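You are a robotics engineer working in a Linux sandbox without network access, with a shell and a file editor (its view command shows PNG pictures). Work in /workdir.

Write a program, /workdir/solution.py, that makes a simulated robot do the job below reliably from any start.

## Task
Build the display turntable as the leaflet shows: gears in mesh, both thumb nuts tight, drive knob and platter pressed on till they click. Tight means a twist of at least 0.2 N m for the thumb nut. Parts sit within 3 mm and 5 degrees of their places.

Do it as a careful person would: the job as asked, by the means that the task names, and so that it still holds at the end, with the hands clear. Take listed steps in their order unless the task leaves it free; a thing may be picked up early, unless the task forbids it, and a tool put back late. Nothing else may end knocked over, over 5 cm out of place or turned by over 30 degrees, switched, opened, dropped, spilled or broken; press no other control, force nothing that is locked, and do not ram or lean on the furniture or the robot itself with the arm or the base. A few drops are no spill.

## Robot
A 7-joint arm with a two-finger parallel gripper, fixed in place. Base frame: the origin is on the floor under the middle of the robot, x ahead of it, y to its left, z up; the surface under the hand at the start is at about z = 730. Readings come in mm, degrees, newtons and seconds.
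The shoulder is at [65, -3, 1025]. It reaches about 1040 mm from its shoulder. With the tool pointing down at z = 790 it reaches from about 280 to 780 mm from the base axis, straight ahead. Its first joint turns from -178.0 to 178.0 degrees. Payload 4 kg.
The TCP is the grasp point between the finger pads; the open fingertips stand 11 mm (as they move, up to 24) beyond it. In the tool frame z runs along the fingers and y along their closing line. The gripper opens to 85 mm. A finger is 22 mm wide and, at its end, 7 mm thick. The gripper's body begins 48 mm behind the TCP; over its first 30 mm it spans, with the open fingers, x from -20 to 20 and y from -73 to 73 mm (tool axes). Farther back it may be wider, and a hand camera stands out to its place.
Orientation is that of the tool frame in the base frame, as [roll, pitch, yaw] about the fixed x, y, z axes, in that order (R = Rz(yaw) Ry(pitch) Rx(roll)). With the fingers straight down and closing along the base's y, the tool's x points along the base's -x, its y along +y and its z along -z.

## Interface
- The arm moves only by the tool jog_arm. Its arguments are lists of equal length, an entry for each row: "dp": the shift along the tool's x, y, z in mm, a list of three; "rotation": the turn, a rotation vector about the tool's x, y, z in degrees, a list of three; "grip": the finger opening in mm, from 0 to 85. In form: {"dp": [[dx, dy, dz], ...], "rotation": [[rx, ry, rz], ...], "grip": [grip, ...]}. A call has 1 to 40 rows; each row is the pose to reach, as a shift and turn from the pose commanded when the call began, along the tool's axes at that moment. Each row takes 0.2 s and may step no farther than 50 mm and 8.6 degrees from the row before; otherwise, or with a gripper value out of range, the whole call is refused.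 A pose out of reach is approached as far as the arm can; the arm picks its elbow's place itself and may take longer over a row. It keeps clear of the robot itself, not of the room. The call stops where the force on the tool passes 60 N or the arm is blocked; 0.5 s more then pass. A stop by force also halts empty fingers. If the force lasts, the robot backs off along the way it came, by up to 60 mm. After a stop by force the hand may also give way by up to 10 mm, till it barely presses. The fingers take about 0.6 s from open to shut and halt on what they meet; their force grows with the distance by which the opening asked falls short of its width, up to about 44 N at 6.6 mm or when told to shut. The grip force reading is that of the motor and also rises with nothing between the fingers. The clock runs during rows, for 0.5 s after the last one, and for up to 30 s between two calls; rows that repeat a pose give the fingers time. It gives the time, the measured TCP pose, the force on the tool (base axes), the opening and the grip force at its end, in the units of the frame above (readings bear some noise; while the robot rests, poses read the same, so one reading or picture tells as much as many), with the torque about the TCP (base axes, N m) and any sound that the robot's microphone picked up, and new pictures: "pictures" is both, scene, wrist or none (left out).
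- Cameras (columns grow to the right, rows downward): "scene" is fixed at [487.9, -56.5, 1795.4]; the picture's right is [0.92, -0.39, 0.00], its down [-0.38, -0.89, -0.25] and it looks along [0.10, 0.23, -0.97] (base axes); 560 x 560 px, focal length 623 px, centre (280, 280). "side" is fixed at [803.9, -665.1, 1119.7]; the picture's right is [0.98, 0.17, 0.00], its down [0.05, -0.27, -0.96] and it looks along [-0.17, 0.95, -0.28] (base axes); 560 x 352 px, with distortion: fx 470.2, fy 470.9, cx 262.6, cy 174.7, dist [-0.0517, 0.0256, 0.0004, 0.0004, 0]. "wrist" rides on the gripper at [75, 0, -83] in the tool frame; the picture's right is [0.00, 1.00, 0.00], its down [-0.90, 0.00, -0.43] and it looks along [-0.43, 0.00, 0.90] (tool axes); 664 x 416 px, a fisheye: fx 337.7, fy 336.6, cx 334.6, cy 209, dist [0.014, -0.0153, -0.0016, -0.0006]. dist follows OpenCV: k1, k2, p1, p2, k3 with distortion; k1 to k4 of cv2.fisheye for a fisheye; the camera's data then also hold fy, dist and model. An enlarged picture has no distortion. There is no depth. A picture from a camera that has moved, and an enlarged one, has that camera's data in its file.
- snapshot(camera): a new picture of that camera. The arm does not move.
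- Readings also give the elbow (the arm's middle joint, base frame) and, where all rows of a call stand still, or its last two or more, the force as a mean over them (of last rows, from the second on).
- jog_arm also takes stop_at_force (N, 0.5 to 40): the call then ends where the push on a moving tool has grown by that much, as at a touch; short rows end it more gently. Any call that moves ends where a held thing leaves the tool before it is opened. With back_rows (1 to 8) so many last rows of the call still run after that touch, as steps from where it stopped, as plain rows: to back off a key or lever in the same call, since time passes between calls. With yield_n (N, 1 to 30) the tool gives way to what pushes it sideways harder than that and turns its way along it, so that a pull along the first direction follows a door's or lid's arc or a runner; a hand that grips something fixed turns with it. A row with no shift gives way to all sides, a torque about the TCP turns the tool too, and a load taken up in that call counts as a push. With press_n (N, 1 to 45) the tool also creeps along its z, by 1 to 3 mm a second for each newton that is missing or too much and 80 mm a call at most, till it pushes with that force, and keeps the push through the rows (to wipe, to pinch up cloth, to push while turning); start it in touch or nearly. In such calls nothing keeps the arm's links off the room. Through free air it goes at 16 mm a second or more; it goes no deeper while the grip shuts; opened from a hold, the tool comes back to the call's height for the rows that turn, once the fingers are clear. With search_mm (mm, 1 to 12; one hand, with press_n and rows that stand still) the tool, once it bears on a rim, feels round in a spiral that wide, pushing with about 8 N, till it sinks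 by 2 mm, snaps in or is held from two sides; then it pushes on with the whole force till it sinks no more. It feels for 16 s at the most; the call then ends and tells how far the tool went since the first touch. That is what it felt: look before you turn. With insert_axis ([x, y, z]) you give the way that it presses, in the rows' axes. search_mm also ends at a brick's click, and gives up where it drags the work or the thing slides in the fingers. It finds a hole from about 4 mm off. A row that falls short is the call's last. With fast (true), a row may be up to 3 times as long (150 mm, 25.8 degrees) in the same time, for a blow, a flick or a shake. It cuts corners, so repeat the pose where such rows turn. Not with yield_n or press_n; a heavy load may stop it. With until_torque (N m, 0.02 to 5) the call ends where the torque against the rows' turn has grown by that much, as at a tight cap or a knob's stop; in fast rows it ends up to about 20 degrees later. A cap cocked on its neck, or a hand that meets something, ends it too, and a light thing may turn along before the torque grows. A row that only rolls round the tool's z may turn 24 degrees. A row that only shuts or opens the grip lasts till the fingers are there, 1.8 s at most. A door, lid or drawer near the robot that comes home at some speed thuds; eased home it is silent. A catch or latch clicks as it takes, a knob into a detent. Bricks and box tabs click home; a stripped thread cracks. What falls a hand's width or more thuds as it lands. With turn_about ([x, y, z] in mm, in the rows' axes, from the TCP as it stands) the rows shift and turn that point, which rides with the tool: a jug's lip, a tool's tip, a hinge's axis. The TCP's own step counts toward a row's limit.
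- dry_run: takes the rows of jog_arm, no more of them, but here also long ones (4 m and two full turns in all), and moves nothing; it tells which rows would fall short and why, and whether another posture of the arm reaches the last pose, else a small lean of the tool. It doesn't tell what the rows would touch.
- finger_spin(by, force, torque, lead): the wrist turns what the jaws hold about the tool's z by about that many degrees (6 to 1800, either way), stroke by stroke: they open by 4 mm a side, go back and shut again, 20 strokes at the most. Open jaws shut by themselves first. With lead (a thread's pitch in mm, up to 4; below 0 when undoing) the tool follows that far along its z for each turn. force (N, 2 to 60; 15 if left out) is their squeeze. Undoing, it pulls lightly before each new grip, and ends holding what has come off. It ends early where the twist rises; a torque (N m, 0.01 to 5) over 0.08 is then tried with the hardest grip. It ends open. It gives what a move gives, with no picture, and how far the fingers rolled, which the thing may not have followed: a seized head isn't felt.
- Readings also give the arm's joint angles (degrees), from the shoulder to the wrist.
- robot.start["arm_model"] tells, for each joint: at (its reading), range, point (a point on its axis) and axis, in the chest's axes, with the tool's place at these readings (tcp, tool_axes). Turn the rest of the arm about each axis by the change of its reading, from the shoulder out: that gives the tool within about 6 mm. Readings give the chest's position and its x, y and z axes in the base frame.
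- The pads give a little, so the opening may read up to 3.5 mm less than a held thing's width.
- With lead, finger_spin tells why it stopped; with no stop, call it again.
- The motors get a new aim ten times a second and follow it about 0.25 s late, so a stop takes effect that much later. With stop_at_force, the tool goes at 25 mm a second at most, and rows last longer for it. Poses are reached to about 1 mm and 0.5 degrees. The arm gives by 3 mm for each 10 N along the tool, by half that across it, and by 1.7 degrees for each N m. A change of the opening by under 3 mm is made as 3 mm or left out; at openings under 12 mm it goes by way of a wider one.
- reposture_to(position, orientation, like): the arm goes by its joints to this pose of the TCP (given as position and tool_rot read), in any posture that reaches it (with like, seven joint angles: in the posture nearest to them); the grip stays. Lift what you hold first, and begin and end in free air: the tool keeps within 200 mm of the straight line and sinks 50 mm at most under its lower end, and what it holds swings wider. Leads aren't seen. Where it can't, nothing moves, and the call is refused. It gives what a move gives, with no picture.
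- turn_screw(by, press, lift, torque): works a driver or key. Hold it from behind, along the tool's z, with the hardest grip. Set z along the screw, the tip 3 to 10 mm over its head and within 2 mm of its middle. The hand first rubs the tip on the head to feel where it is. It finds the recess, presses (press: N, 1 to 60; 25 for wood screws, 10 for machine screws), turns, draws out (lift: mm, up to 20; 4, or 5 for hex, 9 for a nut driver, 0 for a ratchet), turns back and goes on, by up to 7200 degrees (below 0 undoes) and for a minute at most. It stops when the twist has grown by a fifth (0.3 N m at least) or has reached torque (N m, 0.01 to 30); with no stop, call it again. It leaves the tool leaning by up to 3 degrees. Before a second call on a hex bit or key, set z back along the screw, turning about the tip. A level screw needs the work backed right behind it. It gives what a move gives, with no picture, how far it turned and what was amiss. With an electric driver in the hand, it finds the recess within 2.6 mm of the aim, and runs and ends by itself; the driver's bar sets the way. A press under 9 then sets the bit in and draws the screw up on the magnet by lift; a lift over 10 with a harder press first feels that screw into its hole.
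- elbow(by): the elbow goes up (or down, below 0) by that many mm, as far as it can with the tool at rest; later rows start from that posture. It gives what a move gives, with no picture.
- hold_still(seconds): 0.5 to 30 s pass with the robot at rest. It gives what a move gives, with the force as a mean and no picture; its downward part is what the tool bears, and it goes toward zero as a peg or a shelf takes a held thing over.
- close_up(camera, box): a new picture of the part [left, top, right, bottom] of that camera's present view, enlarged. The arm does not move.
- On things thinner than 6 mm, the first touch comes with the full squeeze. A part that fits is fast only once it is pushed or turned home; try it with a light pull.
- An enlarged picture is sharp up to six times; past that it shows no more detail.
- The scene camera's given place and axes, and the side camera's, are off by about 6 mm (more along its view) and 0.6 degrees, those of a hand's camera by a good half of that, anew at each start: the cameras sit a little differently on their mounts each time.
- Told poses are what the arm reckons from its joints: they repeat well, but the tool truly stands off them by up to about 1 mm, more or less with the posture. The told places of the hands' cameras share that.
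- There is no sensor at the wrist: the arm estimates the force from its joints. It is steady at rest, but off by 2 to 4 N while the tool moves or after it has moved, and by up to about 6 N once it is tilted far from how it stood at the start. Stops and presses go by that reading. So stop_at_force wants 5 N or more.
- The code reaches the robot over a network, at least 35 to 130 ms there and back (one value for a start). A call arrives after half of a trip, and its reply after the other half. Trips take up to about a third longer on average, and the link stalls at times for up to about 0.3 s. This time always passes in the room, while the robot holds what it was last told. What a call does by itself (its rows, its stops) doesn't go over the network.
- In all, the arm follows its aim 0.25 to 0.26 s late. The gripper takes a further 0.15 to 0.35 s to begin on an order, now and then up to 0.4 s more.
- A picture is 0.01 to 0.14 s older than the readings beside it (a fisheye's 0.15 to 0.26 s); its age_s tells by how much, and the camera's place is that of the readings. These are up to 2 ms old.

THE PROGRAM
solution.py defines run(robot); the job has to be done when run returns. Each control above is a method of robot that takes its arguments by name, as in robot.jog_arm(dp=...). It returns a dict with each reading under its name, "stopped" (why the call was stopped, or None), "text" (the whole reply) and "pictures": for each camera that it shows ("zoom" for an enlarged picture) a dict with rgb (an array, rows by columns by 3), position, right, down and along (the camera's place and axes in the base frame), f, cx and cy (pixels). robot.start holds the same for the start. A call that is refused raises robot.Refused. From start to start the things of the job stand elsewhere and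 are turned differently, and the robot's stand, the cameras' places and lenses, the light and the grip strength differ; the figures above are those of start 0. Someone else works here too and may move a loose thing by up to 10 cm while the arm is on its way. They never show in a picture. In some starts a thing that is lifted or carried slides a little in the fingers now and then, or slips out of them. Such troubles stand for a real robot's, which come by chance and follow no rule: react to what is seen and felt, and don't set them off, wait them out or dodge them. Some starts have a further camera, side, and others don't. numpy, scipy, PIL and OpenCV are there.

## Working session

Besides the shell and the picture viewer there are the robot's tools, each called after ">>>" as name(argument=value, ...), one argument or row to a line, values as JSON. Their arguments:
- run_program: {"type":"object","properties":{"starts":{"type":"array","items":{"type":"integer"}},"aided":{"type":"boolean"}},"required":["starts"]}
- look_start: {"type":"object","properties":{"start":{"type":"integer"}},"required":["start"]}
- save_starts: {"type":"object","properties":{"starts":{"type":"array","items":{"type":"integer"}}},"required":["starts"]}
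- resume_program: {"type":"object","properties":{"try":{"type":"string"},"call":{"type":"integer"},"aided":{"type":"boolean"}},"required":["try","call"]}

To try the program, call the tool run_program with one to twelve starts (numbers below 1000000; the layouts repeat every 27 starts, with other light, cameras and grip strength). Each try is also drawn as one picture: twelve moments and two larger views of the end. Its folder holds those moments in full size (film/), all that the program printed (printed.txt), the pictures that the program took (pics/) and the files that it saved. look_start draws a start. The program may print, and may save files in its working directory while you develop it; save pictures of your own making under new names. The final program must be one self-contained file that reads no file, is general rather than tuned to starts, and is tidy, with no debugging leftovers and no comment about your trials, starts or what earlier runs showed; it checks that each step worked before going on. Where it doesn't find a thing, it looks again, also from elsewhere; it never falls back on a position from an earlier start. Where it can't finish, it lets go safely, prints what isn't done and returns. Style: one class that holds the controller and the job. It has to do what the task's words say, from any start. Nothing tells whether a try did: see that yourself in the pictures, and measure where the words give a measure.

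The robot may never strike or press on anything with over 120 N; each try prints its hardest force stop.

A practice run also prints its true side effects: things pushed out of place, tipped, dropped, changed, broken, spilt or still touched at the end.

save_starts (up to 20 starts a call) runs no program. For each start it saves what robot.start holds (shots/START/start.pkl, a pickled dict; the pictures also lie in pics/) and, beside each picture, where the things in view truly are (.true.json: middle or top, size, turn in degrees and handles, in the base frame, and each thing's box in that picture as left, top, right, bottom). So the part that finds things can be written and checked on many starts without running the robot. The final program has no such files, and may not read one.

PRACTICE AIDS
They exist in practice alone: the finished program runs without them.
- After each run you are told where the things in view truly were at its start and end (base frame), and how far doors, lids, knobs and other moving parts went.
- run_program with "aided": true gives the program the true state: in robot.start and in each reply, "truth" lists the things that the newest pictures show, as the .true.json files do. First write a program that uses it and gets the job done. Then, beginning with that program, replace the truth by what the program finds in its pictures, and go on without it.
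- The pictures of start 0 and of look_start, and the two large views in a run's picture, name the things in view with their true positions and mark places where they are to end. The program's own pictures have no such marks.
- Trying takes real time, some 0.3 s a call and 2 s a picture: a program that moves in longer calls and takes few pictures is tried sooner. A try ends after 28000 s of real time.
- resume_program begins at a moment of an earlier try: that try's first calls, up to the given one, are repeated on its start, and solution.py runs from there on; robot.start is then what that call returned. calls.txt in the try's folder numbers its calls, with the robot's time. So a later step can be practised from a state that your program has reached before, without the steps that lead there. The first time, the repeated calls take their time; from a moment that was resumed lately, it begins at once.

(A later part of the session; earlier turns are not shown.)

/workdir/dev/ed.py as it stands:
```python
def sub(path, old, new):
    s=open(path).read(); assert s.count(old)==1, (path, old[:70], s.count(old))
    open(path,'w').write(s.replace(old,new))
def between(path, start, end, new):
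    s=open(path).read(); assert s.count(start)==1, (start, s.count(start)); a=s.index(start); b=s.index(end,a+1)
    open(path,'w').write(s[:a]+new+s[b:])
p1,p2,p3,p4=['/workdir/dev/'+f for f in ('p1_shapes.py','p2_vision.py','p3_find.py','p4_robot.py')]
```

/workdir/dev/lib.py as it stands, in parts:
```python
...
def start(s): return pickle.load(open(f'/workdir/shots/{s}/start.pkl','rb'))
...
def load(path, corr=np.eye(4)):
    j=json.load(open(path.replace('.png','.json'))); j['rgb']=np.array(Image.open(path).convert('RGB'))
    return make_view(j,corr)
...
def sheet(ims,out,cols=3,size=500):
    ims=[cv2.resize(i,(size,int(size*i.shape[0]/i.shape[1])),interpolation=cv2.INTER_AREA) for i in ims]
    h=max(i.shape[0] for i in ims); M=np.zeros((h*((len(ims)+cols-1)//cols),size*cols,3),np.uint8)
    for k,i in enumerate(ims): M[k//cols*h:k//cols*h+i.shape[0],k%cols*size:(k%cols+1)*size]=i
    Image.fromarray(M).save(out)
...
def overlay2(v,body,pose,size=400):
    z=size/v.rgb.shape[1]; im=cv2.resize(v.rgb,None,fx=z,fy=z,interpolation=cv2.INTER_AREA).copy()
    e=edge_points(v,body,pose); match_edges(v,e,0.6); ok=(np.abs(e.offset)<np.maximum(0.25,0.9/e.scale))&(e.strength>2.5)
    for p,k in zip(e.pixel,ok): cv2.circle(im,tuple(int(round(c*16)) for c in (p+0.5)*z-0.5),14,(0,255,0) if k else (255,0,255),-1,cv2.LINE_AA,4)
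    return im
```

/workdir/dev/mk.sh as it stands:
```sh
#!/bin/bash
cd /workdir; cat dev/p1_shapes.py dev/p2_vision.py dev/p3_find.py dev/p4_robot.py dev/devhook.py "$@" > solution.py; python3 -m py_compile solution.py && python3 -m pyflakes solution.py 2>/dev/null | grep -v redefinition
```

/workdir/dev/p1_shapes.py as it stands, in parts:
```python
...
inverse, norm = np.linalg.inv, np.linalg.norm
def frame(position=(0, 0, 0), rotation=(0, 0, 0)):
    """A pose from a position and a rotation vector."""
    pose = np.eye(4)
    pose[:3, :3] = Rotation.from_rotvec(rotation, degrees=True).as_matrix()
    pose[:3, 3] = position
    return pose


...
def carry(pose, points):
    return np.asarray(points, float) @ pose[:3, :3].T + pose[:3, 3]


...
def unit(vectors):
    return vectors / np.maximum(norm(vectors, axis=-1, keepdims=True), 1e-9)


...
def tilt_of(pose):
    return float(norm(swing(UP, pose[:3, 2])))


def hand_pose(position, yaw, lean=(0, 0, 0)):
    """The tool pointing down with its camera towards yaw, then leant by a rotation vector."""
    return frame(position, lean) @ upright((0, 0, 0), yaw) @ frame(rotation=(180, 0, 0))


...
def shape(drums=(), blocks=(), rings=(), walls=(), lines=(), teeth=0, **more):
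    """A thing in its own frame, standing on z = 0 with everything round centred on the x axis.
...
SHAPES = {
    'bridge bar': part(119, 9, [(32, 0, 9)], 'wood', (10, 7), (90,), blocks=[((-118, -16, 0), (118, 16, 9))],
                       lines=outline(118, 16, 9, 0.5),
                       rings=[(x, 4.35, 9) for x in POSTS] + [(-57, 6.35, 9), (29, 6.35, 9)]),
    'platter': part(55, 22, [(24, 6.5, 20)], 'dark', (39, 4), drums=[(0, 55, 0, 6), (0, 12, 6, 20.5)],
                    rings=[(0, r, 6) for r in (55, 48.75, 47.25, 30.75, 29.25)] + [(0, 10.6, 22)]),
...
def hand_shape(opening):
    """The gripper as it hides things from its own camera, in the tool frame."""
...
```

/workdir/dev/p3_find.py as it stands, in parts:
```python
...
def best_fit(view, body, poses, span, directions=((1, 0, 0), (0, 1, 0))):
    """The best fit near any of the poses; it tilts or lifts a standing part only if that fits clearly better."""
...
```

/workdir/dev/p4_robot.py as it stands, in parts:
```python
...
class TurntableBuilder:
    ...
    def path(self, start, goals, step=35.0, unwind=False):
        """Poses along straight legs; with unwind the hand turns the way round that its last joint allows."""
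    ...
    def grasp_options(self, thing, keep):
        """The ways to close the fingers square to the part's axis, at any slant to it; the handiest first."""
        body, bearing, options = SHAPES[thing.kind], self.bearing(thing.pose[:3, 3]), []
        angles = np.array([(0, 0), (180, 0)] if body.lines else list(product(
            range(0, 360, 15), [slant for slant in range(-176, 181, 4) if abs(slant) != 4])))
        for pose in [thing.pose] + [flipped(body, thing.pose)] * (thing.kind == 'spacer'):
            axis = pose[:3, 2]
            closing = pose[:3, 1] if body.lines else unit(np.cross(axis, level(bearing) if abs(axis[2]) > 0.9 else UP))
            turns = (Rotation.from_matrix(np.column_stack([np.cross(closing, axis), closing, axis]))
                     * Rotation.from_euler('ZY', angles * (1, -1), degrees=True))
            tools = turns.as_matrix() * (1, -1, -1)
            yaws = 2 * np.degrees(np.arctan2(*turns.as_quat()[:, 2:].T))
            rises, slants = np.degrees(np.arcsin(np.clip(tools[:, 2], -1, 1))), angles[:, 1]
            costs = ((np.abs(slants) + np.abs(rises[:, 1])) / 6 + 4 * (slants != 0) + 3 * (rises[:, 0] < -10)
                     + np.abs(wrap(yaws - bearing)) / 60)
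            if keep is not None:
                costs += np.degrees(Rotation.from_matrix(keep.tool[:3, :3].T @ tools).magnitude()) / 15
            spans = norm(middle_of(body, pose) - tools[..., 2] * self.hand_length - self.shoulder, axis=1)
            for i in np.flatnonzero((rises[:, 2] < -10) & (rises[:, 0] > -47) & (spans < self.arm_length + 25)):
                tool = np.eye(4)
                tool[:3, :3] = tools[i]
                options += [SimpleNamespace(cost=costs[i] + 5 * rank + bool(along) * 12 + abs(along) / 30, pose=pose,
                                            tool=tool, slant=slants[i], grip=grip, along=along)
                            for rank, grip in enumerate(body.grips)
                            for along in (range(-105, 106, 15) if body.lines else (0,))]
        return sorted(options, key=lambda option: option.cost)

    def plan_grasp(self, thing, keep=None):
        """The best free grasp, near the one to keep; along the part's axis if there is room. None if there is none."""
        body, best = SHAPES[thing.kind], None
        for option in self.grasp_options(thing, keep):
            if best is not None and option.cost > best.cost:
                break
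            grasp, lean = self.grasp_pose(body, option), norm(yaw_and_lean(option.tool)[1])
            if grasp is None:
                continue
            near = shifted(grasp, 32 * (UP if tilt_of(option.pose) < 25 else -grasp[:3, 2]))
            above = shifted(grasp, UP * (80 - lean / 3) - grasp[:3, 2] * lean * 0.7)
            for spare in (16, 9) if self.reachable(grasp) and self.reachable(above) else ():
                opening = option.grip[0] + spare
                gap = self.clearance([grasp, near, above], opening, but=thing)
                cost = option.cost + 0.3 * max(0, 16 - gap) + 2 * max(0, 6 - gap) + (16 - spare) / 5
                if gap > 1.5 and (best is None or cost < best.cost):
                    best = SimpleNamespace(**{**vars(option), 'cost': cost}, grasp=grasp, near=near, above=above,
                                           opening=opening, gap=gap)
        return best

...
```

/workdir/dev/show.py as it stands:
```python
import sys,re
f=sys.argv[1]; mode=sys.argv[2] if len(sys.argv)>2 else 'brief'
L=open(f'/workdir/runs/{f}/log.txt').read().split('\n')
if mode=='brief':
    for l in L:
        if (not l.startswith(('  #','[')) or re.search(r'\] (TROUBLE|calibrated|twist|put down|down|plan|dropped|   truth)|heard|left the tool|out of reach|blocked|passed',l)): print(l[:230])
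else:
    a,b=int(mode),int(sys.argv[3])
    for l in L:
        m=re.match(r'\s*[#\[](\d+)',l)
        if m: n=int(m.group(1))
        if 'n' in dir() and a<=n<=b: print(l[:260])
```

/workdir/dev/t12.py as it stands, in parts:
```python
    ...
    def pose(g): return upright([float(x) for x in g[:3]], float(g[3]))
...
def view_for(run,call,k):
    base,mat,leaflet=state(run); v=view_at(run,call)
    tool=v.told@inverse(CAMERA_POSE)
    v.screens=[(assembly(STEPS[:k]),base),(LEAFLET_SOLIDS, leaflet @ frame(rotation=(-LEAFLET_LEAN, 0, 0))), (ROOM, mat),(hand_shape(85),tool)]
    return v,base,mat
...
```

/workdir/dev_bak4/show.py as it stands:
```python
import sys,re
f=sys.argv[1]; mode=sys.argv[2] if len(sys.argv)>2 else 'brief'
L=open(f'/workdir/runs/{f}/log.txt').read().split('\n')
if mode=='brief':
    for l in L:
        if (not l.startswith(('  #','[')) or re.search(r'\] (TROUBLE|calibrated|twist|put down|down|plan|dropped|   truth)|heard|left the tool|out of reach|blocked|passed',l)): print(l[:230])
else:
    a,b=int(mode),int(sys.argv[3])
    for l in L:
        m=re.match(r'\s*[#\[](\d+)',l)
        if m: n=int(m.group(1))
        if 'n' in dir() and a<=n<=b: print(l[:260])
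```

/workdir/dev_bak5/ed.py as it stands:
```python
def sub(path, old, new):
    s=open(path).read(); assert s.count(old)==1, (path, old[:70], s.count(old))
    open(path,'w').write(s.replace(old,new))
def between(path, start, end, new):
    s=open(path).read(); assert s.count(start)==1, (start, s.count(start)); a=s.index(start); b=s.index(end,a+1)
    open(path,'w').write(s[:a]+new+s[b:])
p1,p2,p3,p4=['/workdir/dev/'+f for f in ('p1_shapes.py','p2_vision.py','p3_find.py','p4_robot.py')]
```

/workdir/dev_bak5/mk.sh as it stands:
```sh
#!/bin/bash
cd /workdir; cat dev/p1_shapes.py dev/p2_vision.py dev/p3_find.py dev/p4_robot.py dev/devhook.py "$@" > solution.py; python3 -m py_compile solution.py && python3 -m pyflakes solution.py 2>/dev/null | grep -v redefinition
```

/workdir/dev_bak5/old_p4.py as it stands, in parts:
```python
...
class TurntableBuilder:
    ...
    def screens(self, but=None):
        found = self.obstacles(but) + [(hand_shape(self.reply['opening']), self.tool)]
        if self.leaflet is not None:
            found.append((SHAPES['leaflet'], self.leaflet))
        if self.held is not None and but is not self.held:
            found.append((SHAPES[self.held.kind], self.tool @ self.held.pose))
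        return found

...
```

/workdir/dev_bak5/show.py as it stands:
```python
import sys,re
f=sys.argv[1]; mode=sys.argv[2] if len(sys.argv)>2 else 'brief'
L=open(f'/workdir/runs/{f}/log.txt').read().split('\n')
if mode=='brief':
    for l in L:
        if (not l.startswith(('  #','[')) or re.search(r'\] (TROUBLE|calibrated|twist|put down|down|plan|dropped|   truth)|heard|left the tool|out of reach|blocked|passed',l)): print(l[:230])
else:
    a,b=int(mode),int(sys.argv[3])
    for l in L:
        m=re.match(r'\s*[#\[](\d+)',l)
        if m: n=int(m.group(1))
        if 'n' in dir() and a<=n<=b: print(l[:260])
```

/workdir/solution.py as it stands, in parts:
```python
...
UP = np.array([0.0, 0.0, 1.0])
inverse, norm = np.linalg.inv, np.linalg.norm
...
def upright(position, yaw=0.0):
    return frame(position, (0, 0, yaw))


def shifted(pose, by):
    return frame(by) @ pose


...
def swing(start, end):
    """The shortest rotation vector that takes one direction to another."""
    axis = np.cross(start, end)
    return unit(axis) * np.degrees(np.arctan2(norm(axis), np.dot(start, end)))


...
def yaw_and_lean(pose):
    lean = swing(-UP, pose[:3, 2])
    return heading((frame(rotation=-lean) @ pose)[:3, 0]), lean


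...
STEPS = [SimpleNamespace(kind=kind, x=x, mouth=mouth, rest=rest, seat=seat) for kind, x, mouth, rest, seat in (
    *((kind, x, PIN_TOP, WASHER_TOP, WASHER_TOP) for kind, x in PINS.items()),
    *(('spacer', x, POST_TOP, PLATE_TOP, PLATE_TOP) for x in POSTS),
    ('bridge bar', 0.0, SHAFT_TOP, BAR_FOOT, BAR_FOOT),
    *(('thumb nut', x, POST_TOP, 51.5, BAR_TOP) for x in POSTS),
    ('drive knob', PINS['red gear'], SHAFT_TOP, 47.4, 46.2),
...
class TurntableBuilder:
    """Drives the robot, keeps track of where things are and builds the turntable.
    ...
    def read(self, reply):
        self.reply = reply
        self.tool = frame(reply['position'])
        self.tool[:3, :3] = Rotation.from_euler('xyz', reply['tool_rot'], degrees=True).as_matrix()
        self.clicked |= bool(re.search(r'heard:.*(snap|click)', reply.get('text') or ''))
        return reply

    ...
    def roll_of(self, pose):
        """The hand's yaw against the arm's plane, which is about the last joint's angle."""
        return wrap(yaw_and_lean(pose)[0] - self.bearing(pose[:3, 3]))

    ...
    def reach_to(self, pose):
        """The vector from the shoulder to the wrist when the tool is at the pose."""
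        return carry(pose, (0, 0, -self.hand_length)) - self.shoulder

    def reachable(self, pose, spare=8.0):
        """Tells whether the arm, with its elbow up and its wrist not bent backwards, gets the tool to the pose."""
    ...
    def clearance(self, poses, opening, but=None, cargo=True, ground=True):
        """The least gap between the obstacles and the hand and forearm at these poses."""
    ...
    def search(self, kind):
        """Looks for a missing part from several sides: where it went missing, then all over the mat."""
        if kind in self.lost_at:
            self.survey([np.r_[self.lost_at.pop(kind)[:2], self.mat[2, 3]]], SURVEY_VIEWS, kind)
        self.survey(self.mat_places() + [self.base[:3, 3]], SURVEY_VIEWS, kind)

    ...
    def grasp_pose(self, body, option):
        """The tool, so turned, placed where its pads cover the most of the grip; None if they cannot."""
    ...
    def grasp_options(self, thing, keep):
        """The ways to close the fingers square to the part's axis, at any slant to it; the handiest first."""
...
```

```bash
cd /workdir; python3 dev/show.py 032_start45 0 500 | grep -E "mount|bench|leaflet|calibrated" | head -12 | cut -c1-220; python3 dev/show.py 019_start18 0 500 | grep -E "mount|bench|leaflet|calibrated|put down" | head -12 | cut -c1-220; cat dev/t10.py; python3 dev/show.py 032_start37 0 400 | sed -n '/plan bridge/,/hover/p' | head -70 | cut -c1-220
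```

```text
[1] bench (641.71 416.89 732.00 | yaw -44.80 tip 0.00 -0.00) <(711.54 414.80 732.00 | yaw -45.65 tip 0.00 0.00) sup 0.92 n 72>
[18] calibrated (4.53 -4.29 -7.29 | yaw 0.06 tip -0.28 0.20) [-0.2, -0.28, 0.06] (587.01 412.78 732.17 | yaw -45.60 tip 0.00 0.00) 0.14
[20] leaflet <(708.72 417.44 732.17 | yaw -45.97 tip 0.00 0.00) sup 0.56 n 57>
[38] candidate model mount <(1002.24 298.33 731.58 | yaw -44.80 tip 3.75 -3.72) sup 0.79 n 142> 0.79
[39] part model mount <(1001.78 298.25 732.26 | yaw -44.80 tip 4.47 -4.59) sup 0.95 n 192> 1.00 0.95
[389] TROUBLE there is no way to get at the model mount
[392] part model mount <(611.02 389.03 791.26 | yaw -45.67 tip 0.00 0.00) sup 0.24 n 164> 1.00 0.24
[394] part model mount <(610.94 388.35 784.33 | yaw -45.67 tip 0.00 0.00) sup 0.23 n 165> 1.00 0.23
[396] candidate model mount <(1001.84 298.86 731.66 | yaw -44.80 tip 5.04 -5.01) sup 0.80 n 192> 0.80
[397] part model mount <(1001.58 298.41 732.38 | yaw -44.80 tip 4.47 -4.64) sup 0.94 n 191> 1.00 0.94
[397] TROUBLE there is no way to get at the model mount
[400] part model mount <(611.07 387.61 784.45 | yaw -45.67 tip 0.00 0.00) sup 0.24 n 151> 1.00 0.24
[1] bench (636.53 420.02 732.00 | yaw -44.56 tip 0.00 -0.00) <(706.38 418.61 732.00 | yaw -45.42 tip 0.00 0.00) sup 0.90 n 72>
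[18] calibrated (0.64 -2.77 -2.46 | yaw -0.42 tip -0.28 0.05) [-0.04, -0.28, -0.42] (587.23 412.06 732.34 | yaw -45.30 tip 0.00 0.00) 0.23
[20] leaflet <(709.04 416.74 732.34 | yaw -45.68 tip 0.00 0.00) sup 0.53 n 57>
[37] candidate model mount <(1002.01 297.97 731.86 | yaw -44.56 tip 3.76 -3.71) sup 0.86 n 148> 0.86
[38] part model mount <(1001.62 297.82 732.27 | yaw -44.56 tip 4.37 -4.36) sup 0.94 n 192> 1.00 0.94
[135] put down (392.37 526.21 731.34 | yaw -41.82 tip 0.33 0.03)
[303] put down (661.09 192.35 732.42 | yaw -41.87 tip -0.07 -0.14)
[344] plan model mount (1001.62 297.82 732.27 | yaw -44.56 tip 4.37 -4.36) (993.98 286.97 779.71 | yaw 18.90 tip -43.03 -30.37) 68 6.24 17
[346] part model mount <(1001.93 297.20 732.14 | yaw -44.56 tip 4.37 -4.36) sup 0.91 n 137> 0.71 0.91
[352] held model mount <(967.26 271.47 808.48 | yaw -44.55 tip 4.36 -4.33) sup 0.98 n 54> (-38.93 0.74 29.25 | yaw 85.03 tip -53.16 0.16) (-38.56 0.11 29.40 | yaw 85.03 tip -53.16 0.16)
[355] put down (660.64 192.05 732.30 | yaw -60.09 tip 0.61 0.72)
[358] plan model mount (660.64 192.05 732.34 | yaw -60.09 tip 0.00 -0.00) (660.64 192.05 760.06 | yaw 17.73 tip -0.00 -0.00) 0 41.36 48
"""offline: plan every pick of every saved layout from the truth"""
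import pickle,numpy as np,os,sys,time,json,glob
os.chdir('/tmp')
exec(open('/workdir/solution.py').read())
def truth(s):
    T={}
    for f in glob.glob(f'/workdir/shots/{s}/pics/000_*.true.json'):
        for t in json.load(open(f))['things']: T[(t['name'],tuple(t['centre']))]=t
    return list(T.values())
def world(s):
    class R: start=pickle.load(open(f'/workdir/shots/{s}/start.pkl','rb')); n=0
    b=TurntableBuilder(R()); T=truth(s)
    v=make_view(R.start['pictures']['scene'],np.eye(4)); b.mat=find_mat(v,732)
    if b.mat is None: return None
    b.leaflet=find_leaflet(v,b.mat@frame((0,40,0)),90).pose
    for t in T:
        if t['name']=='turntable base': b.base=upright((*t['centre'][:2],732),t['yaw'])
        if t['name']=='leaflet': b.leaflet=upright((*t['centre'][:2],732),t['yaw'])@frame((0,-67,0))
        if t['name'] in SHAPES: b.loose.append(SimpleNamespace(kind=t['name'],pose=upright((*t['centre'][:2],732),t['yaw'])))
    return b
if __name__=='__main__':
  for s in map(int,sys.argv[1:]):
    b=world(s)
    if b is None or b.base is None: print(s,'skip'); continue
    out=[]
    for step in STEPS:
        things=sorted((t for t in b.loose if t.kind==step.kind),key=lambda t:norm(t.pose[:3,3]-b.shoulder))
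        if not things: continue
        t0=time.time(); p=b.plan_grasp(things[0]); dt=time.time()-t0
        if p is None: out.append(f'{step.kind}: NONE {dt:.1f}s')
        elif p.slant or p.gap<8 or dt>0.5: out.append(f'{step.kind}: s{p.slant} w{p.grip[0]} roll{b.roll_of(p.grasp):.0f} gap{p.gap:.0f} span{norm(b.reach_to(p.grasp)):.0f} {dt:.1f}s')
        b.forget(things[0]); b.fitted.append(step)
    print(s,'; '.join(out))
[162] plan bridge bar (492.59 204.78 732.24 | yaw -44.25 tip 0.00 0.00) (492.59 204.78 757.46 | yaw -44.25 tip -0.00 -0.00) 0 4.20 41
  #163 jog_arm dp=17 grip=41.00 -> [492.8, 204.8, 837.2] F[-0.7, 1.2, 1.6] Tz0.06 w40.6 q[43, 38, 28, 98, -23, 50, -50] t296.8 
[164] part bridge bar <(492.56 204.27 732.14 | yaw -44.22 tip 0.00 0.00) sup 1.00 n 194> 1.00 1.00
  #166 jog_arm dp=3 grip=41.00 -> [492.1, 204.4, 788.8] F[0.8, 0.9, 0.5] Tz0.15 w40.6 q[41, 43, 25, 100, -25, 43, -47] t303.2 
  #167 jog_arm dp=10 grip=41.00 stop_at_force=9 -> [492.2, 204.5, 762.5] F[-1.1, -0.9, 2.0] Tz0.07 w40.6 q[40, 46, 24, 100, -27, 40, -46] t305.6 ['stopped in row 9: the force on the tool changed by as much as was aske']
[167] TROUBLE the fingers have met something at the bridge bar
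  #168 jog_arm dp=9 grip=41.00 -> [492.4, 205.0, 832.2] F[-0.2, 1.6, -0.6] Tz0.1 w40.6 q[43, 39, 27, 98, -22, 49, -50] t308.0 
  #169 jog_arm dp=16 grip=41.00 -> [509.0, 236.5, 832.3] F[0.8, 1.8, 0.7] Tz0.12 w40.6 q[29, 40, 2, 91, -2, 49, 19] t311.7 
[170] part bridge bar <(538.76 270.49 773.37 | yaw 135.37 tip 0.27 -0.48) sup 0.46 n 153> 0.38 0.00
  #171 jog_arm dp=12 grip=41.00 -> [548.5, 238.3, 878.6] F[0.5, 1.7, -0.9] Tz0.01 w40.3 q[18, 41, -13, 80, 10, 60, 72] t315.0 
[172] part bridge bar <(540.45 268.95 766.95 | yaw 135.65 tip 1.02 0.37) sup 0.59 n 112> 0.54 0.35
[172] plan bridge bar (492.56 204.27 732.14 | yaw -44.22 tip 0.00 0.00) (492.56 204.27 757.36 | yaw -44.22 tip -0.00 -0.00) 0 4.50 41
  #173 jog_arm dp=25 grip=41.00 -> [492.9, 204.3, 837.2] F[1.1, 1.3, 0.4] Tz0.1 w40.6 q[41, 38, 25, 98, -21, 49, -51] t320.9 
[174] part bridge bar <(482.55 204.17 731.36 | yaw -45.02 tip 0.00 0.00) sup 0.50 n 194> 1.00 0.25
[175] candidate bridge bar <(422.56 263.93 732.20 | yaw -43.73 tip 0.00 0.00) sup 1.00 n 194> 1.00
[176] part bridge bar <(422.32 263.84 732.36 | yaw -43.71 tip 0.00 0.00) sup 1.00 n 194> 1.00 1.00
[176] plan bridge bar (422.32 263.84 732.36 | yaw -43.71 tip 0.00 0.00) (422.32 263.84 757.58 | yaw -43.71 tip -0.00 -0.00) 0 8.74 48
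  #177 jog_arm dp=6 grip=48.00 -> [422.1, 263.7, 837.2] F[2.0, 2.0, 0.5] Tz0.05 w48.6 q[54, 35, 26, 104, -20, 46, -62] t326.6 
[178] part bridge bar <(422.34 264.05 732.14 | yaw -43.69 tip 0.00 0.00) sup 1.00 n 194> 1.00 1.00
  #180 jog_arm dp=3 grip=48.00 -> [422.8, 264.4, 789.4] F[1.3, 0.9, 1.1] Tz0.03 w48.6 q[51, 40, 23, 106, -23, 39, -58] t333.0 
  #181 jog_arm dp=11 grip=48.00 stop_at_force=9 -> [422.9, 264.9, 757.3] F[1.0, 1.8, 1.8] Tz0.14 w48.3 q[50, 44, 20, 107, -25, 34, -57] t335.7 
  #182 jog_arm dp=3 grip=0.00 -> [422.9, 264.9, 757.4] F[0.4, 1.3, 1.4] Tz0.2 w32.0 q[50, 44, 20, 107, -25, 34, -57] t337.3 
  #183 jog_arm dp=8 grip=0.00 -> [422.6, 264.8, 837.8] F[1.2, 0.9, -1.5] Tz0.15 w32.0 q[53, 35, 25, 104, -20, 46, -61] t339.5 
[184] held bridge bar <(422.17 264.54 812.30 | yaw -43.58 tip -0.07 0.07) sup 0.98 n 162> (-0.22 0.53 25.50 | yaw 0.08 tip -0.10 0.10) (0.13 0.01 25.26 | yaw 0.19 tip -0.10 0.10)
  #185 jog_arm dp=30 grip=0.00 -> [501.6, 229.8, 835.9] F[0.2, 1.7, -1.3] Tz-0.05 w32.0 q[13, 41, -22, 92, 19, 50, 92] t346.3 
[186] held bridge bar <(502.04 230.53 810.77 | yaw 134.92 tip -0.21 -0.07) sup 0.97 n 162> (0.21 0.79 25.13 | yaw 0.08 tip -0.10 0.10) (-0.22 0.53 25.50 | yaw 0.08 tip -0.10 0.10)
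[187] base <(540.42 268.56 731.99 | yaw 135.07 tip 0.00 0.00) sup 0.81 n 506>
  #188 jog_arm dp=3 grip=0.00 -> [539.4, 268.2, 826.2] F[-0.1, 1.7, 0.3] Tz0.22 w32.0 q[17, 47, -22, 81, 19, 56, 92] t348.0 
  #189 jog_arm dp=4 grip=0.00 -> [539.9, 268.5, 820.5] F[0.4, 1.5, 0.7] Tz0.07 w32.0 q[17, 48, -22, 81, 20, 55, 92] t349.4 
[190] held bridge bar <(540.04 269.00 795.39 | yaw 135.40 tip 0.07 0.07) sup 0.99 n 160> (0.21 0.55 25.11 | yaw 0.00 tip -0.10 0.10) (0.21 0.79 25.13 | yaw 0.08 tip -0.10 0.10)
[190] hover (0.58 -0.05 63.40 | yaw 0.33 tip 0.00 -0.10)
```

```bash
cd /workdir; cat > /tmp/a.py <<'E'
import sys; sys.path.insert(0,'/workdir/dev')
from t12 import *
ims=[]; body=SHAPES['bridge bar']
for run,calls in (('032_start40',(183,185)),('032_start38',(168,170)),('032_start35',(198,209))):
  for call in calls:
    v,base,mat=view_for(run,call,5)
    v.screens[-1]=(hand_shape(41),v.screens[-1][1])
    if run.endswith('35'): ims.append(cv2.resize(v.rgb,(780,int(780*v.rgb.shape[0]/v.rgb.shape[1])))); continue
    s=best_fit(v,body,[base@frame((0,0,35))],3); print(run,call,s.support,carry(inverse(base),s.pose[:3,3]))
    ims.append(overlay2(v,body,s.pose,780))
sheet(ims,'/tmp/m.png',2,780)
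E
python3 /tmp/a.py
```

```text
032_start40 183 0.7970297029702971 [ 0.64665549  0.06561204 35.43461525]
032_start40 185 0.8586387434554974 [ 0.29258955  0.04234681 37.26297811]
032_start38 168 0.8631578947368421 [ 0.8116989  -0.29852529 35.252749  ]
032_start38 170 0.9148936170212766 [ 0.89841409 -0.13814797 37.5776972 ]
```

View /tmp/m.png

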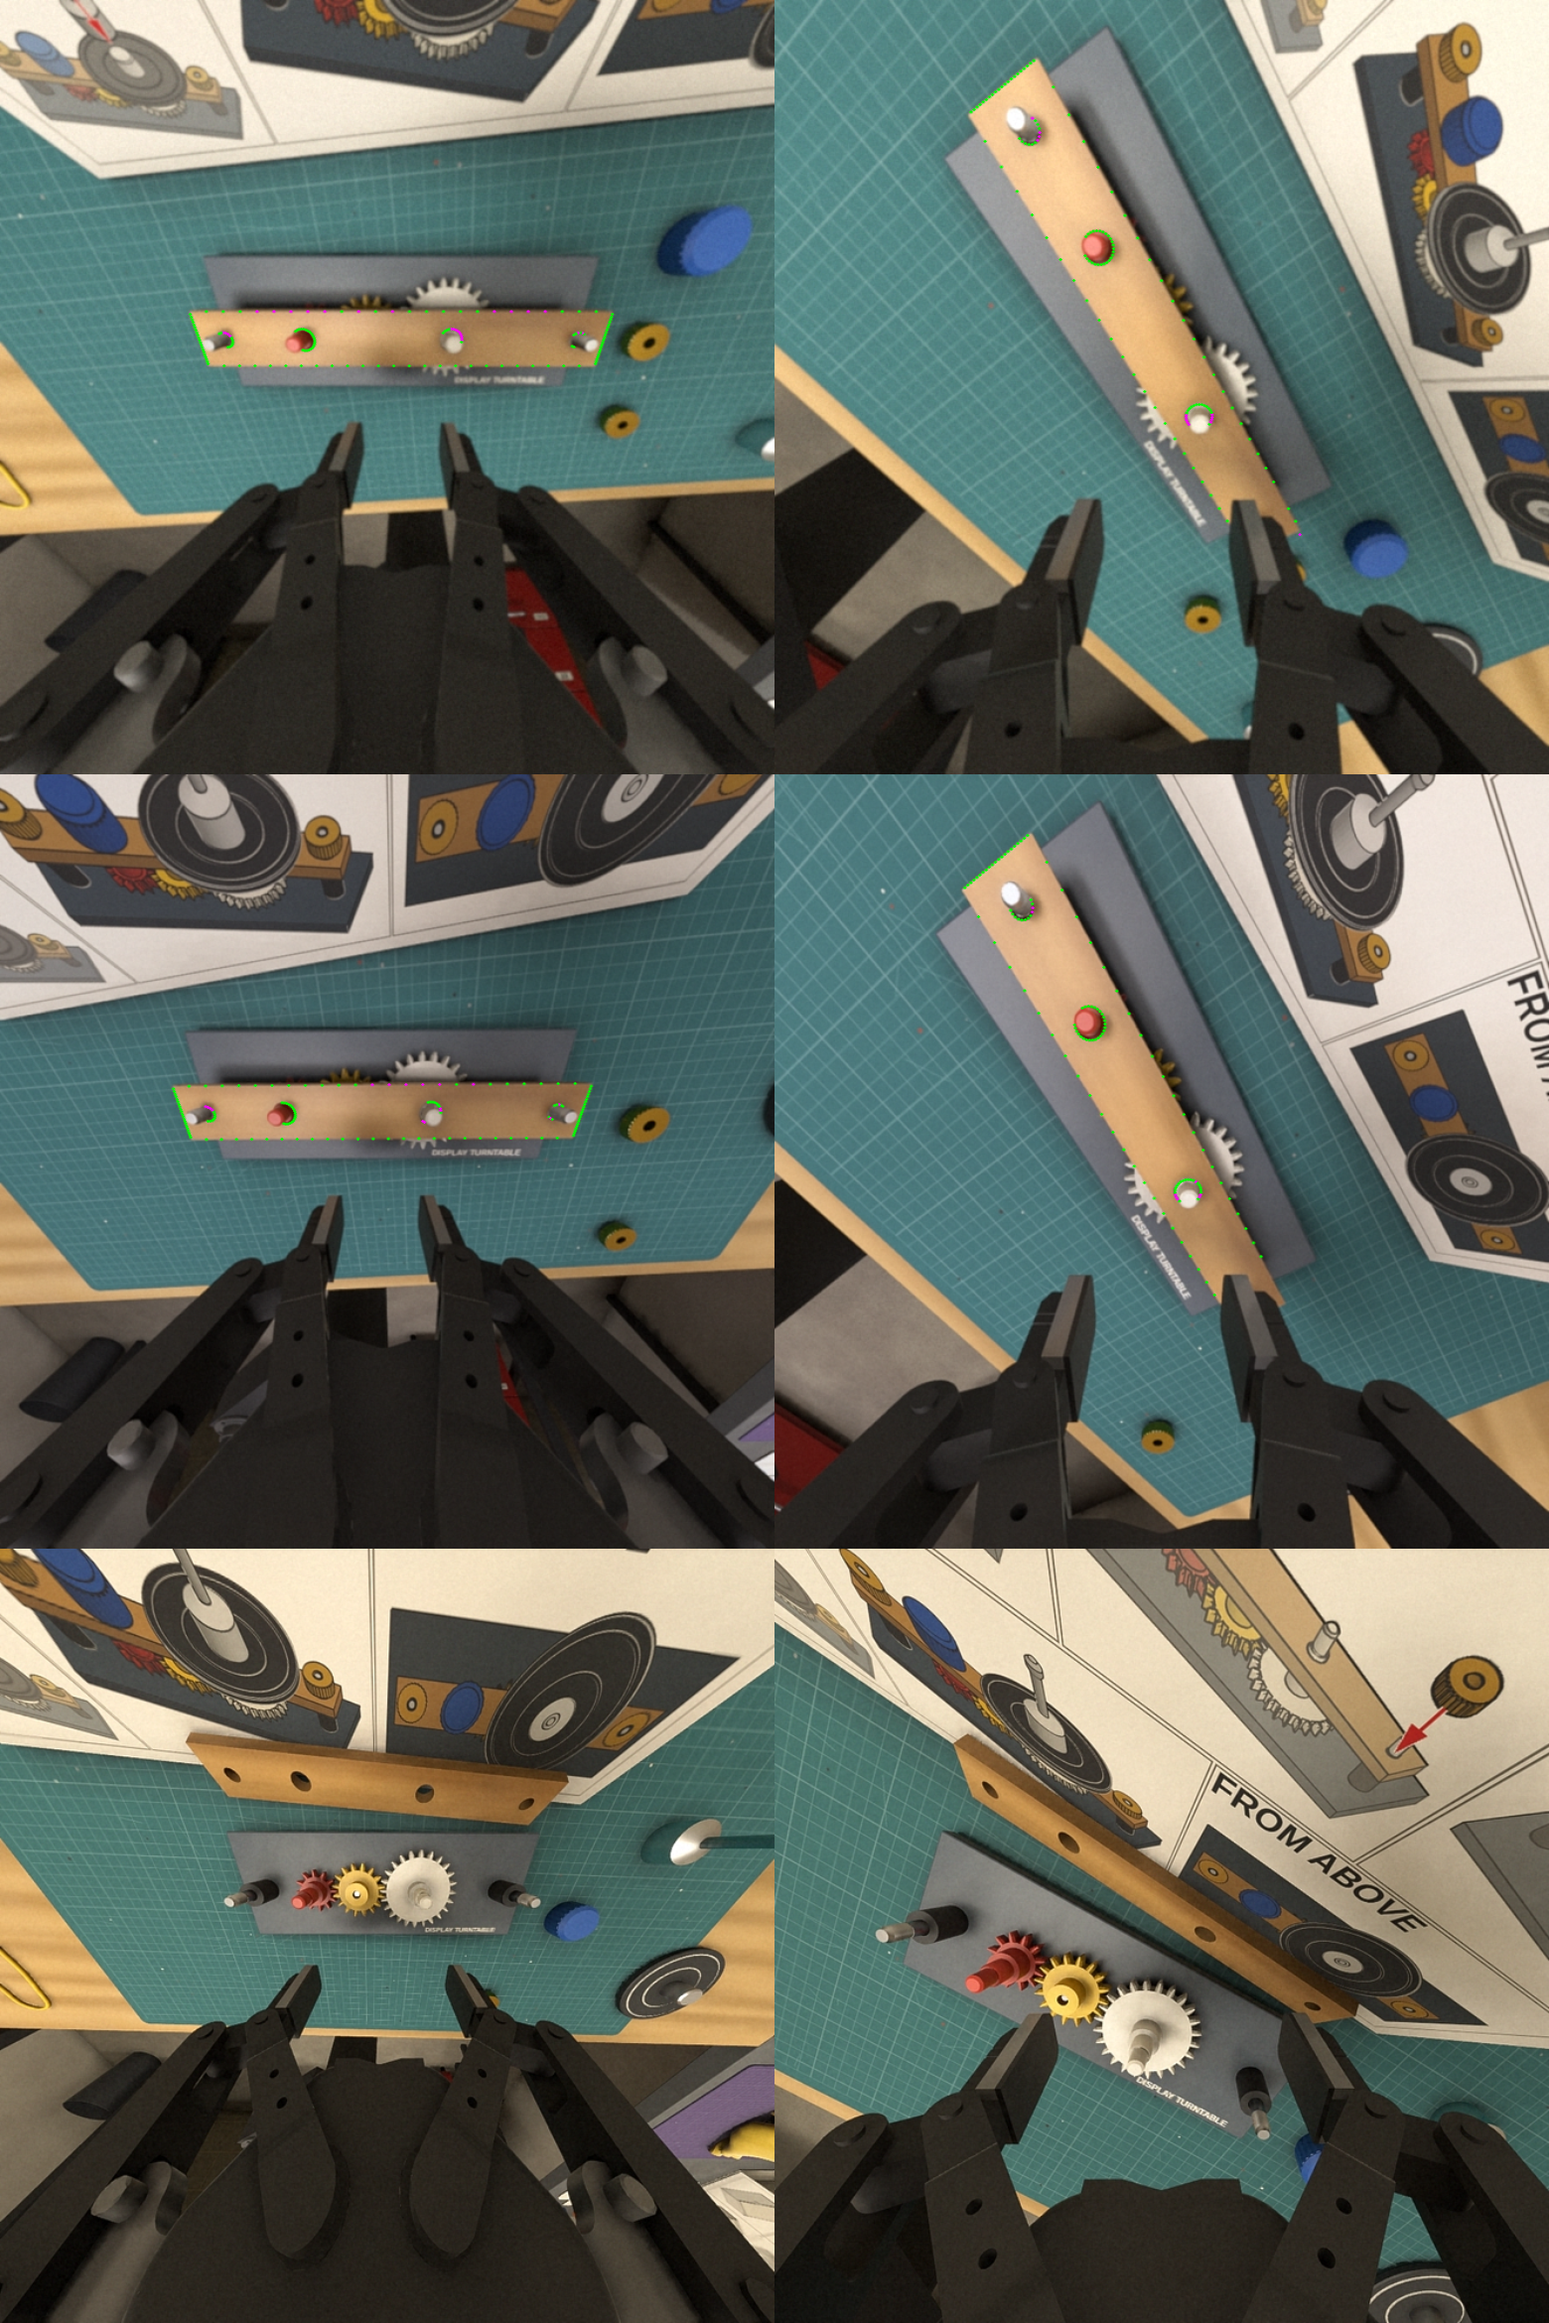

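```bash
cd /workdir; cat > dev/t14.py <<'E'
import sys; sys.path.insert(0,'/workdir/dev')
import pickle,os,json,re,time
os.chdir('/tmp')
exec(open('/workdir/solution.py').read())
def world(run,k):
    class R: start=pickle.load(open(f'/workdir/shots/19/start.pkl','rb')); n=0
    b=TurntableBuilder(R())
    L=open(f'/workdir/runs/{run}/log.txt').read()
    P = r'\((\S+) (\S+) (\S+) \| yaw (\S+) .*?\)'
    def pose(g): return upright([float(x) for x in g[:3]], float(g[3]))
    g = re.search(r'calibrated ' + P + r' (\[.*?\]) ' + P, L).groups()
    b.base=pose(g[5:]); guess = pose(re.findall(r'find base scene <' + P, L)[-1])
    b.mat = shifted(pose(re.findall(r'bench ' + P, L)[-1]), (b.base - guess)[:3, 3]); b.mat[2, 3] = b.base[2, 3]
    b.leaflet=pose(re.search(r'\] leaflet <' + P, L).groups()); b.fitted=STEPS[:k]; b.done=STEPS[:k]
    return b
def tipped(x,y,z,yaw,a,c):
    zz=np.radians([a,c,0.]); zz[2]=np.sqrt(1-zz[0]**2-zz[1]**2)
    return frame((x,y,z),swing(UP,zz))@upright((0,0,0),yaw)
if __name__=='__main__':
    b=world('032_start45',10); print(b.shoulder,b.arm_length,b.hand_length)
    t=SimpleNamespace(kind='model mount',pose=tipped(1001.78,298.25,732.26,-44.8,4.47,-4.59)); b.loose=[t]
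    body=SHAPES[t.kind]; n=0
    for o in b.grasp_options(t,None):
        g=b.grasp_pose(body,o)
        if g is None: continue
        lean=norm(yaw_and_lean(o.tool)[1])
        near = shifted(g, 32 * UP); above = shifted(g, UP * (80 - lean / 3) - g[:3, 2] * lean * 0.7)
        sp=norm(b.reach_to(g))
        if sp<b.arm_length+5:
            gaps=[b.clearance([p],o.grip[0]+9,but=t) for p in (g,near,above)]
            if min(gaps)>-12: print(o.grip[0],o.slant,'roll',round(b.roll_of(g)),'lean',round(lean),'spare',round(b.arm_length-sp),b.reachable(g),b.reachable(above),np.round(gaps,1))
E
python3 dev/t14.py; grep -E "^  #(34[5-9]|35[0-5]) " runs/019_start18/log.txt | cut -c1-220; python3 - <<'E'
import pickle,numpy as np
for s in (0,5,18,19):
    try:
        st=pickle.load(open(f'/workdir/shots/{s}/start.pkl','rb')); print(s,st['chest position'],st['arm_model']['point'][0],st['arm_model']['range'])
    except Exception as e: print(e)
E
```

```text
[  60.     0.  1024.8] 735.2284904339533 309.5
32 56 roll -3 lean 53 spare 0 False True [ 3.2  7.9 -7. ]
32 60 roll -3 lean 57 spare 11 True True [ 0.5  7.4 -9.3]
32 60 roll 12 lean 59 spare -4 False True [10.4  3.2 16.4]
32 64 roll -3 lean 61 spare 22 True True [-2.3  4.8 -7.5]
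32 64 roll 12 lean 63 spare 4 False True [ 3.7  1.9 16.6]
32 68 roll -4 lean 65 spare 29 False False [-5.   2.4 -6.1]
32 68 roll 11 lean 67 spare 12 True False [-4.9  0.1 18. ]
32 72 roll -4 lean 69 spare 33 False False [-10.3   0.4  -5.8]
8 56 roll -3 lean 53 spare 3 False True [ 9.5 -2.6  5.4]
8 60 roll -3 lean 57 spare 14 True True [ 7.2 -3.4  4.8]
8 60 roll 12 lean 59 spare -2 False True [ 8.9  8.8 29.6]
8 64 roll -3 lean 61 spare 23 True True [ 5.  -3.   4.3]
8 64 roll 12 lean 63 spare 6 False True [ 8.3  7.7 29.6]
8 68 roll -3 lean 65 spare 29 True False [ 2.7 -2.5  4.3]
8 68 roll 11 lean 67 spare 12 True False [ 7.7  6.6 29.6]
8 72 roll -4 lean 69 spare 34 False False [ 0.1 -2.9  4.1]
8 72 roll 11 lean 71 spare 16 True False [ 7.3  5.4 29.2]
8 76 roll -4 lean 73 spare 37 False False [-3.3 -2.2  3.4]
8 76 roll 11 lean 75 spare 19 False False [-0.1  3.9 27.8]
8 80 roll -4 lean 77 spare 37 False False [-6.5 -0.6  2.3]
8 80 roll 10 lean 79 spare 19 False False [-9.3  2.9 26.1]
  #345 jog_arm dp=19 grip=17.00 -> [958.3, 261.3, 857.0] F[0.8, -0.3, -0.3] Tz-0.03 w17.2 q[-7, 83, -54, 46, 8, 5, 45] t944.4 
  #348 jog_arm dp=4 grip=24.00 -> [994.3, 286.7, 810.7] F[-1.1, 0.0, -0.5] Tz-0.22 w24.4 q[2, 93, -60, 24, 9, 15, 51] t947.6 
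  #349 jog_arm dp=10 grip=24.00 stop_at_force=9 -> [994.7, 286.5, 778.9] F[-0.7, 0.5, 0.7] Tz-0.2 w24.4 q[3, 97, -64, 19, 9, 16, 56] t950.2 
  #350 jog_arm dp=3 grip=0.00 -> [994.7, 286.6, 778.9] F[-0.8, 0.4, 0.5] Tz-0.19 w9.2 q[3, 97, -64, 19, 9, 16, 56] t951.8 
  #351 jog_arm dp=8 grip=0.00 -> [959.9, 261.6, 855.6] F[-1.8, 0.1, -0.7] Tz-0.29 w9.2 q[-7, 83, -54, 46, 8, 5, 45] t954.0 
  #353 elbow by=300 -> [959.7, 262.1, 855.8] F[-0.6, -0.4, -0.9] Tz-0.04 w9.2 q[3, 75, -15, 47, -91, 19, 110] t958.7 ['out of reach, approached as far as the arm can: row 1']
  #354 jog_arm dp=25 grip=0.00 -> [647.4, 188.0, 808.8] F[-2.3, -1.2, -0.9] Tz0.02 w9.2 q[54, 74, 50, 128, -175, 76, 128] t964.6 
  #355 jog_arm dp=18 grip=0.00 stop_at_force=9 -> [648.9, 189.5, 779.5] F[0.3, -2.8, 1.3] Tz0.18 w9.2 q[72, 126, 97, 126, -175, 78, 56] t968.9 
0 [-0.1, 0.2, 1024.8] [60.0, 0.0, -128.4] [[-175.0, 175.0], [-126.0, 126.0], [-175.0, 175.0], [2.0, 145.0], [-175.0, 175.0], [-117.0, 117.0], [-175.0, 175.0]]
5 [0.1, 0.1, 1024.8] [60.0, 0.0, -128.4] [[-175.0, 175.0], [-126.0, 126.0], [-175.0, 175.0], [2.0, 145.0], [-175.0, 175.0], [-117.0, 117.0], [-175.0, 175.0]]
18 [0.0, -0.0, 1024.9] [60.0, 0.0, -128.4] [[-175.0, 175.0], [-126.0, 126.0], [-175.0, 175.0], [2.0, 145.0], [-175.0, 175.0], [-117.0, 117.0], [-175.0, 175.0]]
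19 [-0.0, 0.0, 1024.8] [60.0, 0.0, -128.4] [[-175.0, 175.0], [-126.0, 126.0], [-175.0, 175.0], [2.0, 145.0], [-175.0, 175.0], [-117.0, 117.0], [-175.0, 175.0]]
```

```bash
cd /workdir; cat > dev/t15.py <<'E'
"""likeness of parts measured in place"""
import re,glob,sys,collections,numpy as np
sys.path.insert(0,'/workdir/dev')
from lib import *
D=collections.defaultdict(list)
for f in sorted(glob.glob('/workdir/runs/0[23]*/log.txt')+glob.glob('/workdir/runs/019*/log.txt')):
    L=open(f).read(); P = r'\((\S+) (\S+) (\S+) \| yaw (\S+) .*?\)'
    g=re.search(r'calibrated ' + P + r' (\[.*?\]) ' + P, L)
    if not g or (sys.argv[1:] and not any(a in f for a in sys.argv[1:])): continue
    g=g.groups(); base=upright([float(x) for x in g[5:8]],float(g[8]))
    for m in re.finditer(r'\[(\d+)\] part (.*?) <\((\S+) (\S+) (\S+) \| yaw \S+ tip (\S+) (\S+)\) sup (\S+) n (\d+)> (\S+) (\S+)',L):
        p=carry(inverse(base),[float(x) for x in m.group(3,4,5)]); kind=m.group(2)
        for s in STEPS:
            if s.kind==kind and np.hypot(p[0]-s.x,p[1])<6 and p[2]>8: D[kind].append((float(m.group(11)),float(m.group(8)),float(m.group(10)),round(p[2]-s.seat,1),round(float(np.hypot(p[0]-s.x,p[1])),1),f.split('/')[3],m.group(1)))
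for k,v in D.items():
    v.sort(); ok=[x for x in v if x[0]>=0.66]
    print(k,len(v),'| accepted: like pct',np.percentile([x[0] for x in ok],[0,5,50]).round(2),'dz',np.percentile([x[3] for x in ok],[0,5,50,95,100]).round(1),'dxy',np.percentile([x[4] for x in ok],[50,95,100]).round(1))
    print('    near:',[(x[0],x[2],float(x[3]),x[5],x[6]) for x in v if 0.42<x[0]<0.72])
E
python3 dev/t15.py 032 031 024
```

```text
white gear 28 | accepted: like pct [1. 1. 1.] dz [-0.2 -0.2  0.   0.2  0.3] dxy [0.3 0.6 0.8]
    near: []
yellow gear 30 | accepted: like pct [0.97 0.98 1.  ] dz [-0.1 -0.1  0.   0.2  0.2] dxy [0.2 0.5 0.7]
    near: []
red gear 29 | accepted: like pct [0.9  0.91 0.93] dz [-0.1 -0.   0.1  0.3  0.3] dxy [0.3 0.5 0.6]
    near: []
spacer 77 | accepted: like pct [0.79 0.81 0.9 ] dz [-0.9 -0.1  0.   0.1  0.1] dxy [0.5 1.1 1.5]
    near: []
bridge bar 76 | accepted: like pct [0.66 0.7  0.81] dz [-0.1 -0.   0.2  2.6  2.8] dxy [0.7 1.  1.2]
    near: [(0.56, 1.0, 0.4, '032_start40', '183'), (0.64, 1.0, 0.6, '032_start40', '188'), (0.64, 1.0, 3.1, '032_start40', '190'), (0.65, 1.0, 0.2, '032_start38', '168'), (0.66, 1.0, 2.8, '032_start40', '185'), (0.71, 1.0, 0.2, '032_start36', '169'), (0.71, 1.0, 0.1, '032_start46', '180')]
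thumb nut 82 | accepted: like pct [0.88 0.89 0.94] dz [-1.1 -0.3  3.2  7.4  7.6] dxy [0.5 1.2 1.7]
    near: []
drive knob 22 | accepted: like pct [0.85 0.88 0.9 ] dz [-0.4 -0.3  0.   0.5  0.5] dxy [0.4 0.6 0.6]
    near: []
platter 28 | accepted: like pct [0.87 0.87 0.88] dz [-0.2 -0.2 -0.1  0.   0.1] dxy [0.3 0.5 0.6]
    near: []
model mount 33 | accepted: like pct [0.94 0.94 0.98] dz [-0.3 -0.2 -0.2  0.2  0.4] dxy [0.4 0.6 0.6]
    near: []
```

```bash
cd /workdir; python3 - <<'E'
import sys; sys.path.insert(0,'dev')
from ed import *
sub(p4, """        angles = np.array([(0, 0), (180, 0)] if body.lines else list(product(
            range(0, 360, 15), [slant for slant in range(-176, 181, 4) if abs(slant) != 4])))
""", """        angles = np.array([(0, 0), (180, 0)] if body.lines else list(product(
            np.arange(0, 360, 7.5), [slant for slant in range(-176, 181, 4) if abs(slant) != 4])))
""")
sub(p4, """            grasp, lean = self.grasp_pose(body, option), norm(yaw_and_lean(option.tool)[1])
            if grasp is None:
                continue
            near = shifted(grasp, 32 * (UP if tilt_of(option.pose) < 25 else -grasp[:3, 2]))
            above = shifted(grasp, UP * (80 - lean / 3) - grasp[:3, 2] * lean * 0.7)
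""", """            grasp = self.grasp_pose(body, option)
            if grasp is None:
                continue
            yaw, lean = yaw_and_lean(grasp)
            near = shifted(grasp, 32 * (UP if tilt_of(option.pose) < 25 else -grasp[:3, 2]))
            above = hand_pose(grasp[:3, 3] + UP * (80 - norm(lean) / 3) - grasp[:3, 2] * norm(lean) * 0.7,
                              yaw, unit(lean) * min(norm(lean), 55))
""")
E
dev/mk.sh; cat > /tmp/a.py <<'E'
import sys; sys.path.insert(0,'/workdir/dev')
from t14 import *
rng=np.random.default_rng(0)
for k in range(14):
    b=world('032_start45' if k%2 else '019_start18',10)
    e=rng.normal(size=9)*(k>1)
    b.leaflet=b.leaflet@upright((2*e[0],2*e[1],0),0.3*e[2])
    t=SimpleNamespace(kind='model mount',pose=tipped(1001.78+e[3],298.25+e[4],732.26+0.3*e[5],-44.8,4.47+0.5*e[6],-4.59+0.5*e[7])); b.loose=[t]
    t0=time.time(); p=b.plan_grasp(t)
    print(p and (p.grip[0],int(p.slant),round(b.roll_of(p.grasp)),round(p.gap,1),p.opening,round(b.arm_length-norm(b.reach_to(p.grasp))),round(b.arm_length-norm(b.reach_to(p.near))),round(b.arm_length-norm(b.reach_to(p.above)))),round(time.time()-t0,1))
E
python3 /tmp/a.py; python3 dev/t10.py $(seq 0 19)
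```

```text
(8, 68, 11, np.float64(5.5), 24, 12, 17, 33) 0.4
(8, 68, 11, np.float64(5.8), 24, 12, 17, 33) 0.4
(8, 68, 11, np.float64(6.7), 24, 10, 14, 31) 0.3
(8, 68, 11, np.float64(7.3), 24, 12, 17, 34) 0.4
(8, 68, 11, np.float64(9.1), 24, 9, 14, 31) 0.3
(8, 68, 12, np.float64(6.9), 24, 11, 16, 33) 0.3
(8, 68, 11, np.float64(9.8), 24, 12, 17, 33) 0.3
(8, 68, 12, np.float64(5.5), 24, 13, 18, 34) 0.3
(8, 68, 12, np.float64(3.8), 17, 13, 18, 35) 0.4
(8, 68, 11, np.float64(6.3), 24, 11, 16, 33) 0.4
(8, 68, 11, np.float64(5.5), 24, 12, 17, 34) 0.4
(8, 64, 12, np.float64(9.9), 24, 8, 12, 31) 0.3
(8, 68, 11, np.float64(10.6), 24, 11, 16, 32) 0.3
(8, 68, 12, np.float64(5.3), 17, 13, 17, 34) 0.4
0 drive knob: s8.0 w36 roll0 gap39 span684 0.1s; platter: s24.0 w24 roll0 gap38 span703 0.1s
1 yellow gear: s12.0 w18 roll0 gap34 span703 0.1s; thumb nut: s8.0 w26 roll7 gap17 span703 0.1s
2 
3 red gear: s16.0 w18 roll0 gap16 span707 0.1s; platter: s12.0 w24 roll0 gap42 span716 0.0s; model mount: s40.0 w32 roll38 gap9 span719 0.4s
4 thumb nut: s36.0 w26 roll60 gap16 span568 1.9s
5 thumb nut: s8.0 w26 roll0 gap38 span701 0.1s; model mount: s44.0 w32 roll38 gap16 span720 0.2s
6 yellow gear: s16.0 w18 roll0 gap19 span712 0.1s; drive knob: s8.0 w36 roll0 gap29 span682 0.1s; model mount: s36.0 w32 roll0 gap30 span722 0.0s
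7 white gear: s16.0 w18 roll0 gap26 span709 0.1s; bridge bar: s0 w32 roll-81 gap7 span534 0.0s; platter: s8.0 w24 roll0 gap43 span696 0.2s
8 red gear: s36.0 w18 roll-45 gap17 span723 0.3s; thumb nut: s36.0 w26 roll45 gap9 span725 0.4s; model mount: s8.0 w32 roll0 gap39 span689 0.1s
9 model mount: s12.0 w32 roll0 gap32 span700 0.0s
10 red gear: s8.0 w18 roll30 gap15 span694 0.3s; bridge bar: s0 w32 roll-69 gap4 span480 0.0s
11 drive knob: s32.0 w36 roll23 gap16 span710 0.1s; model mount: s24.0 w32 roll38 gap19 span724 0.1s
12 
13 spacer: s8.0 w18 roll0 gap38 span680 0.1s
14 drive knob: s24.0 w36 roll38 gap16 span720 0.1s; platter: s8.0 w24 roll0 gap43 span676 0.2s
15 platter: s24.0 w24 roll0 gap38 span710 0.0s
16 spacer: s44.0 w18 roll-61 gap16 span701 0.8s; platter: s12.0 w24 roll0 gap42 span700 0.0s; model mount: s44.0 w32 roll38 gap16 span726 0.2s
17 drive knob: s8.0 w36 roll0 gap28 span705 0.1s; platter: s12.0 w24 roll0 gap42 span708 0.0s
18 spacer: s28.0 w18 roll0 gap26 span710 0.0s; platter: s8.0 w24 roll0 gap43 span680 0.2s; model mount: s60.0 w8 roll15 gap5 span726 0.4s
19 yellow gear: s8.0 w18 roll0 gap42 span680 0.2s; thumb nut: s60.0 w26 roll53 gap5 span707 1.1s; model mount: s48.0 w32 roll38 gap14 span720 0.2s
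```

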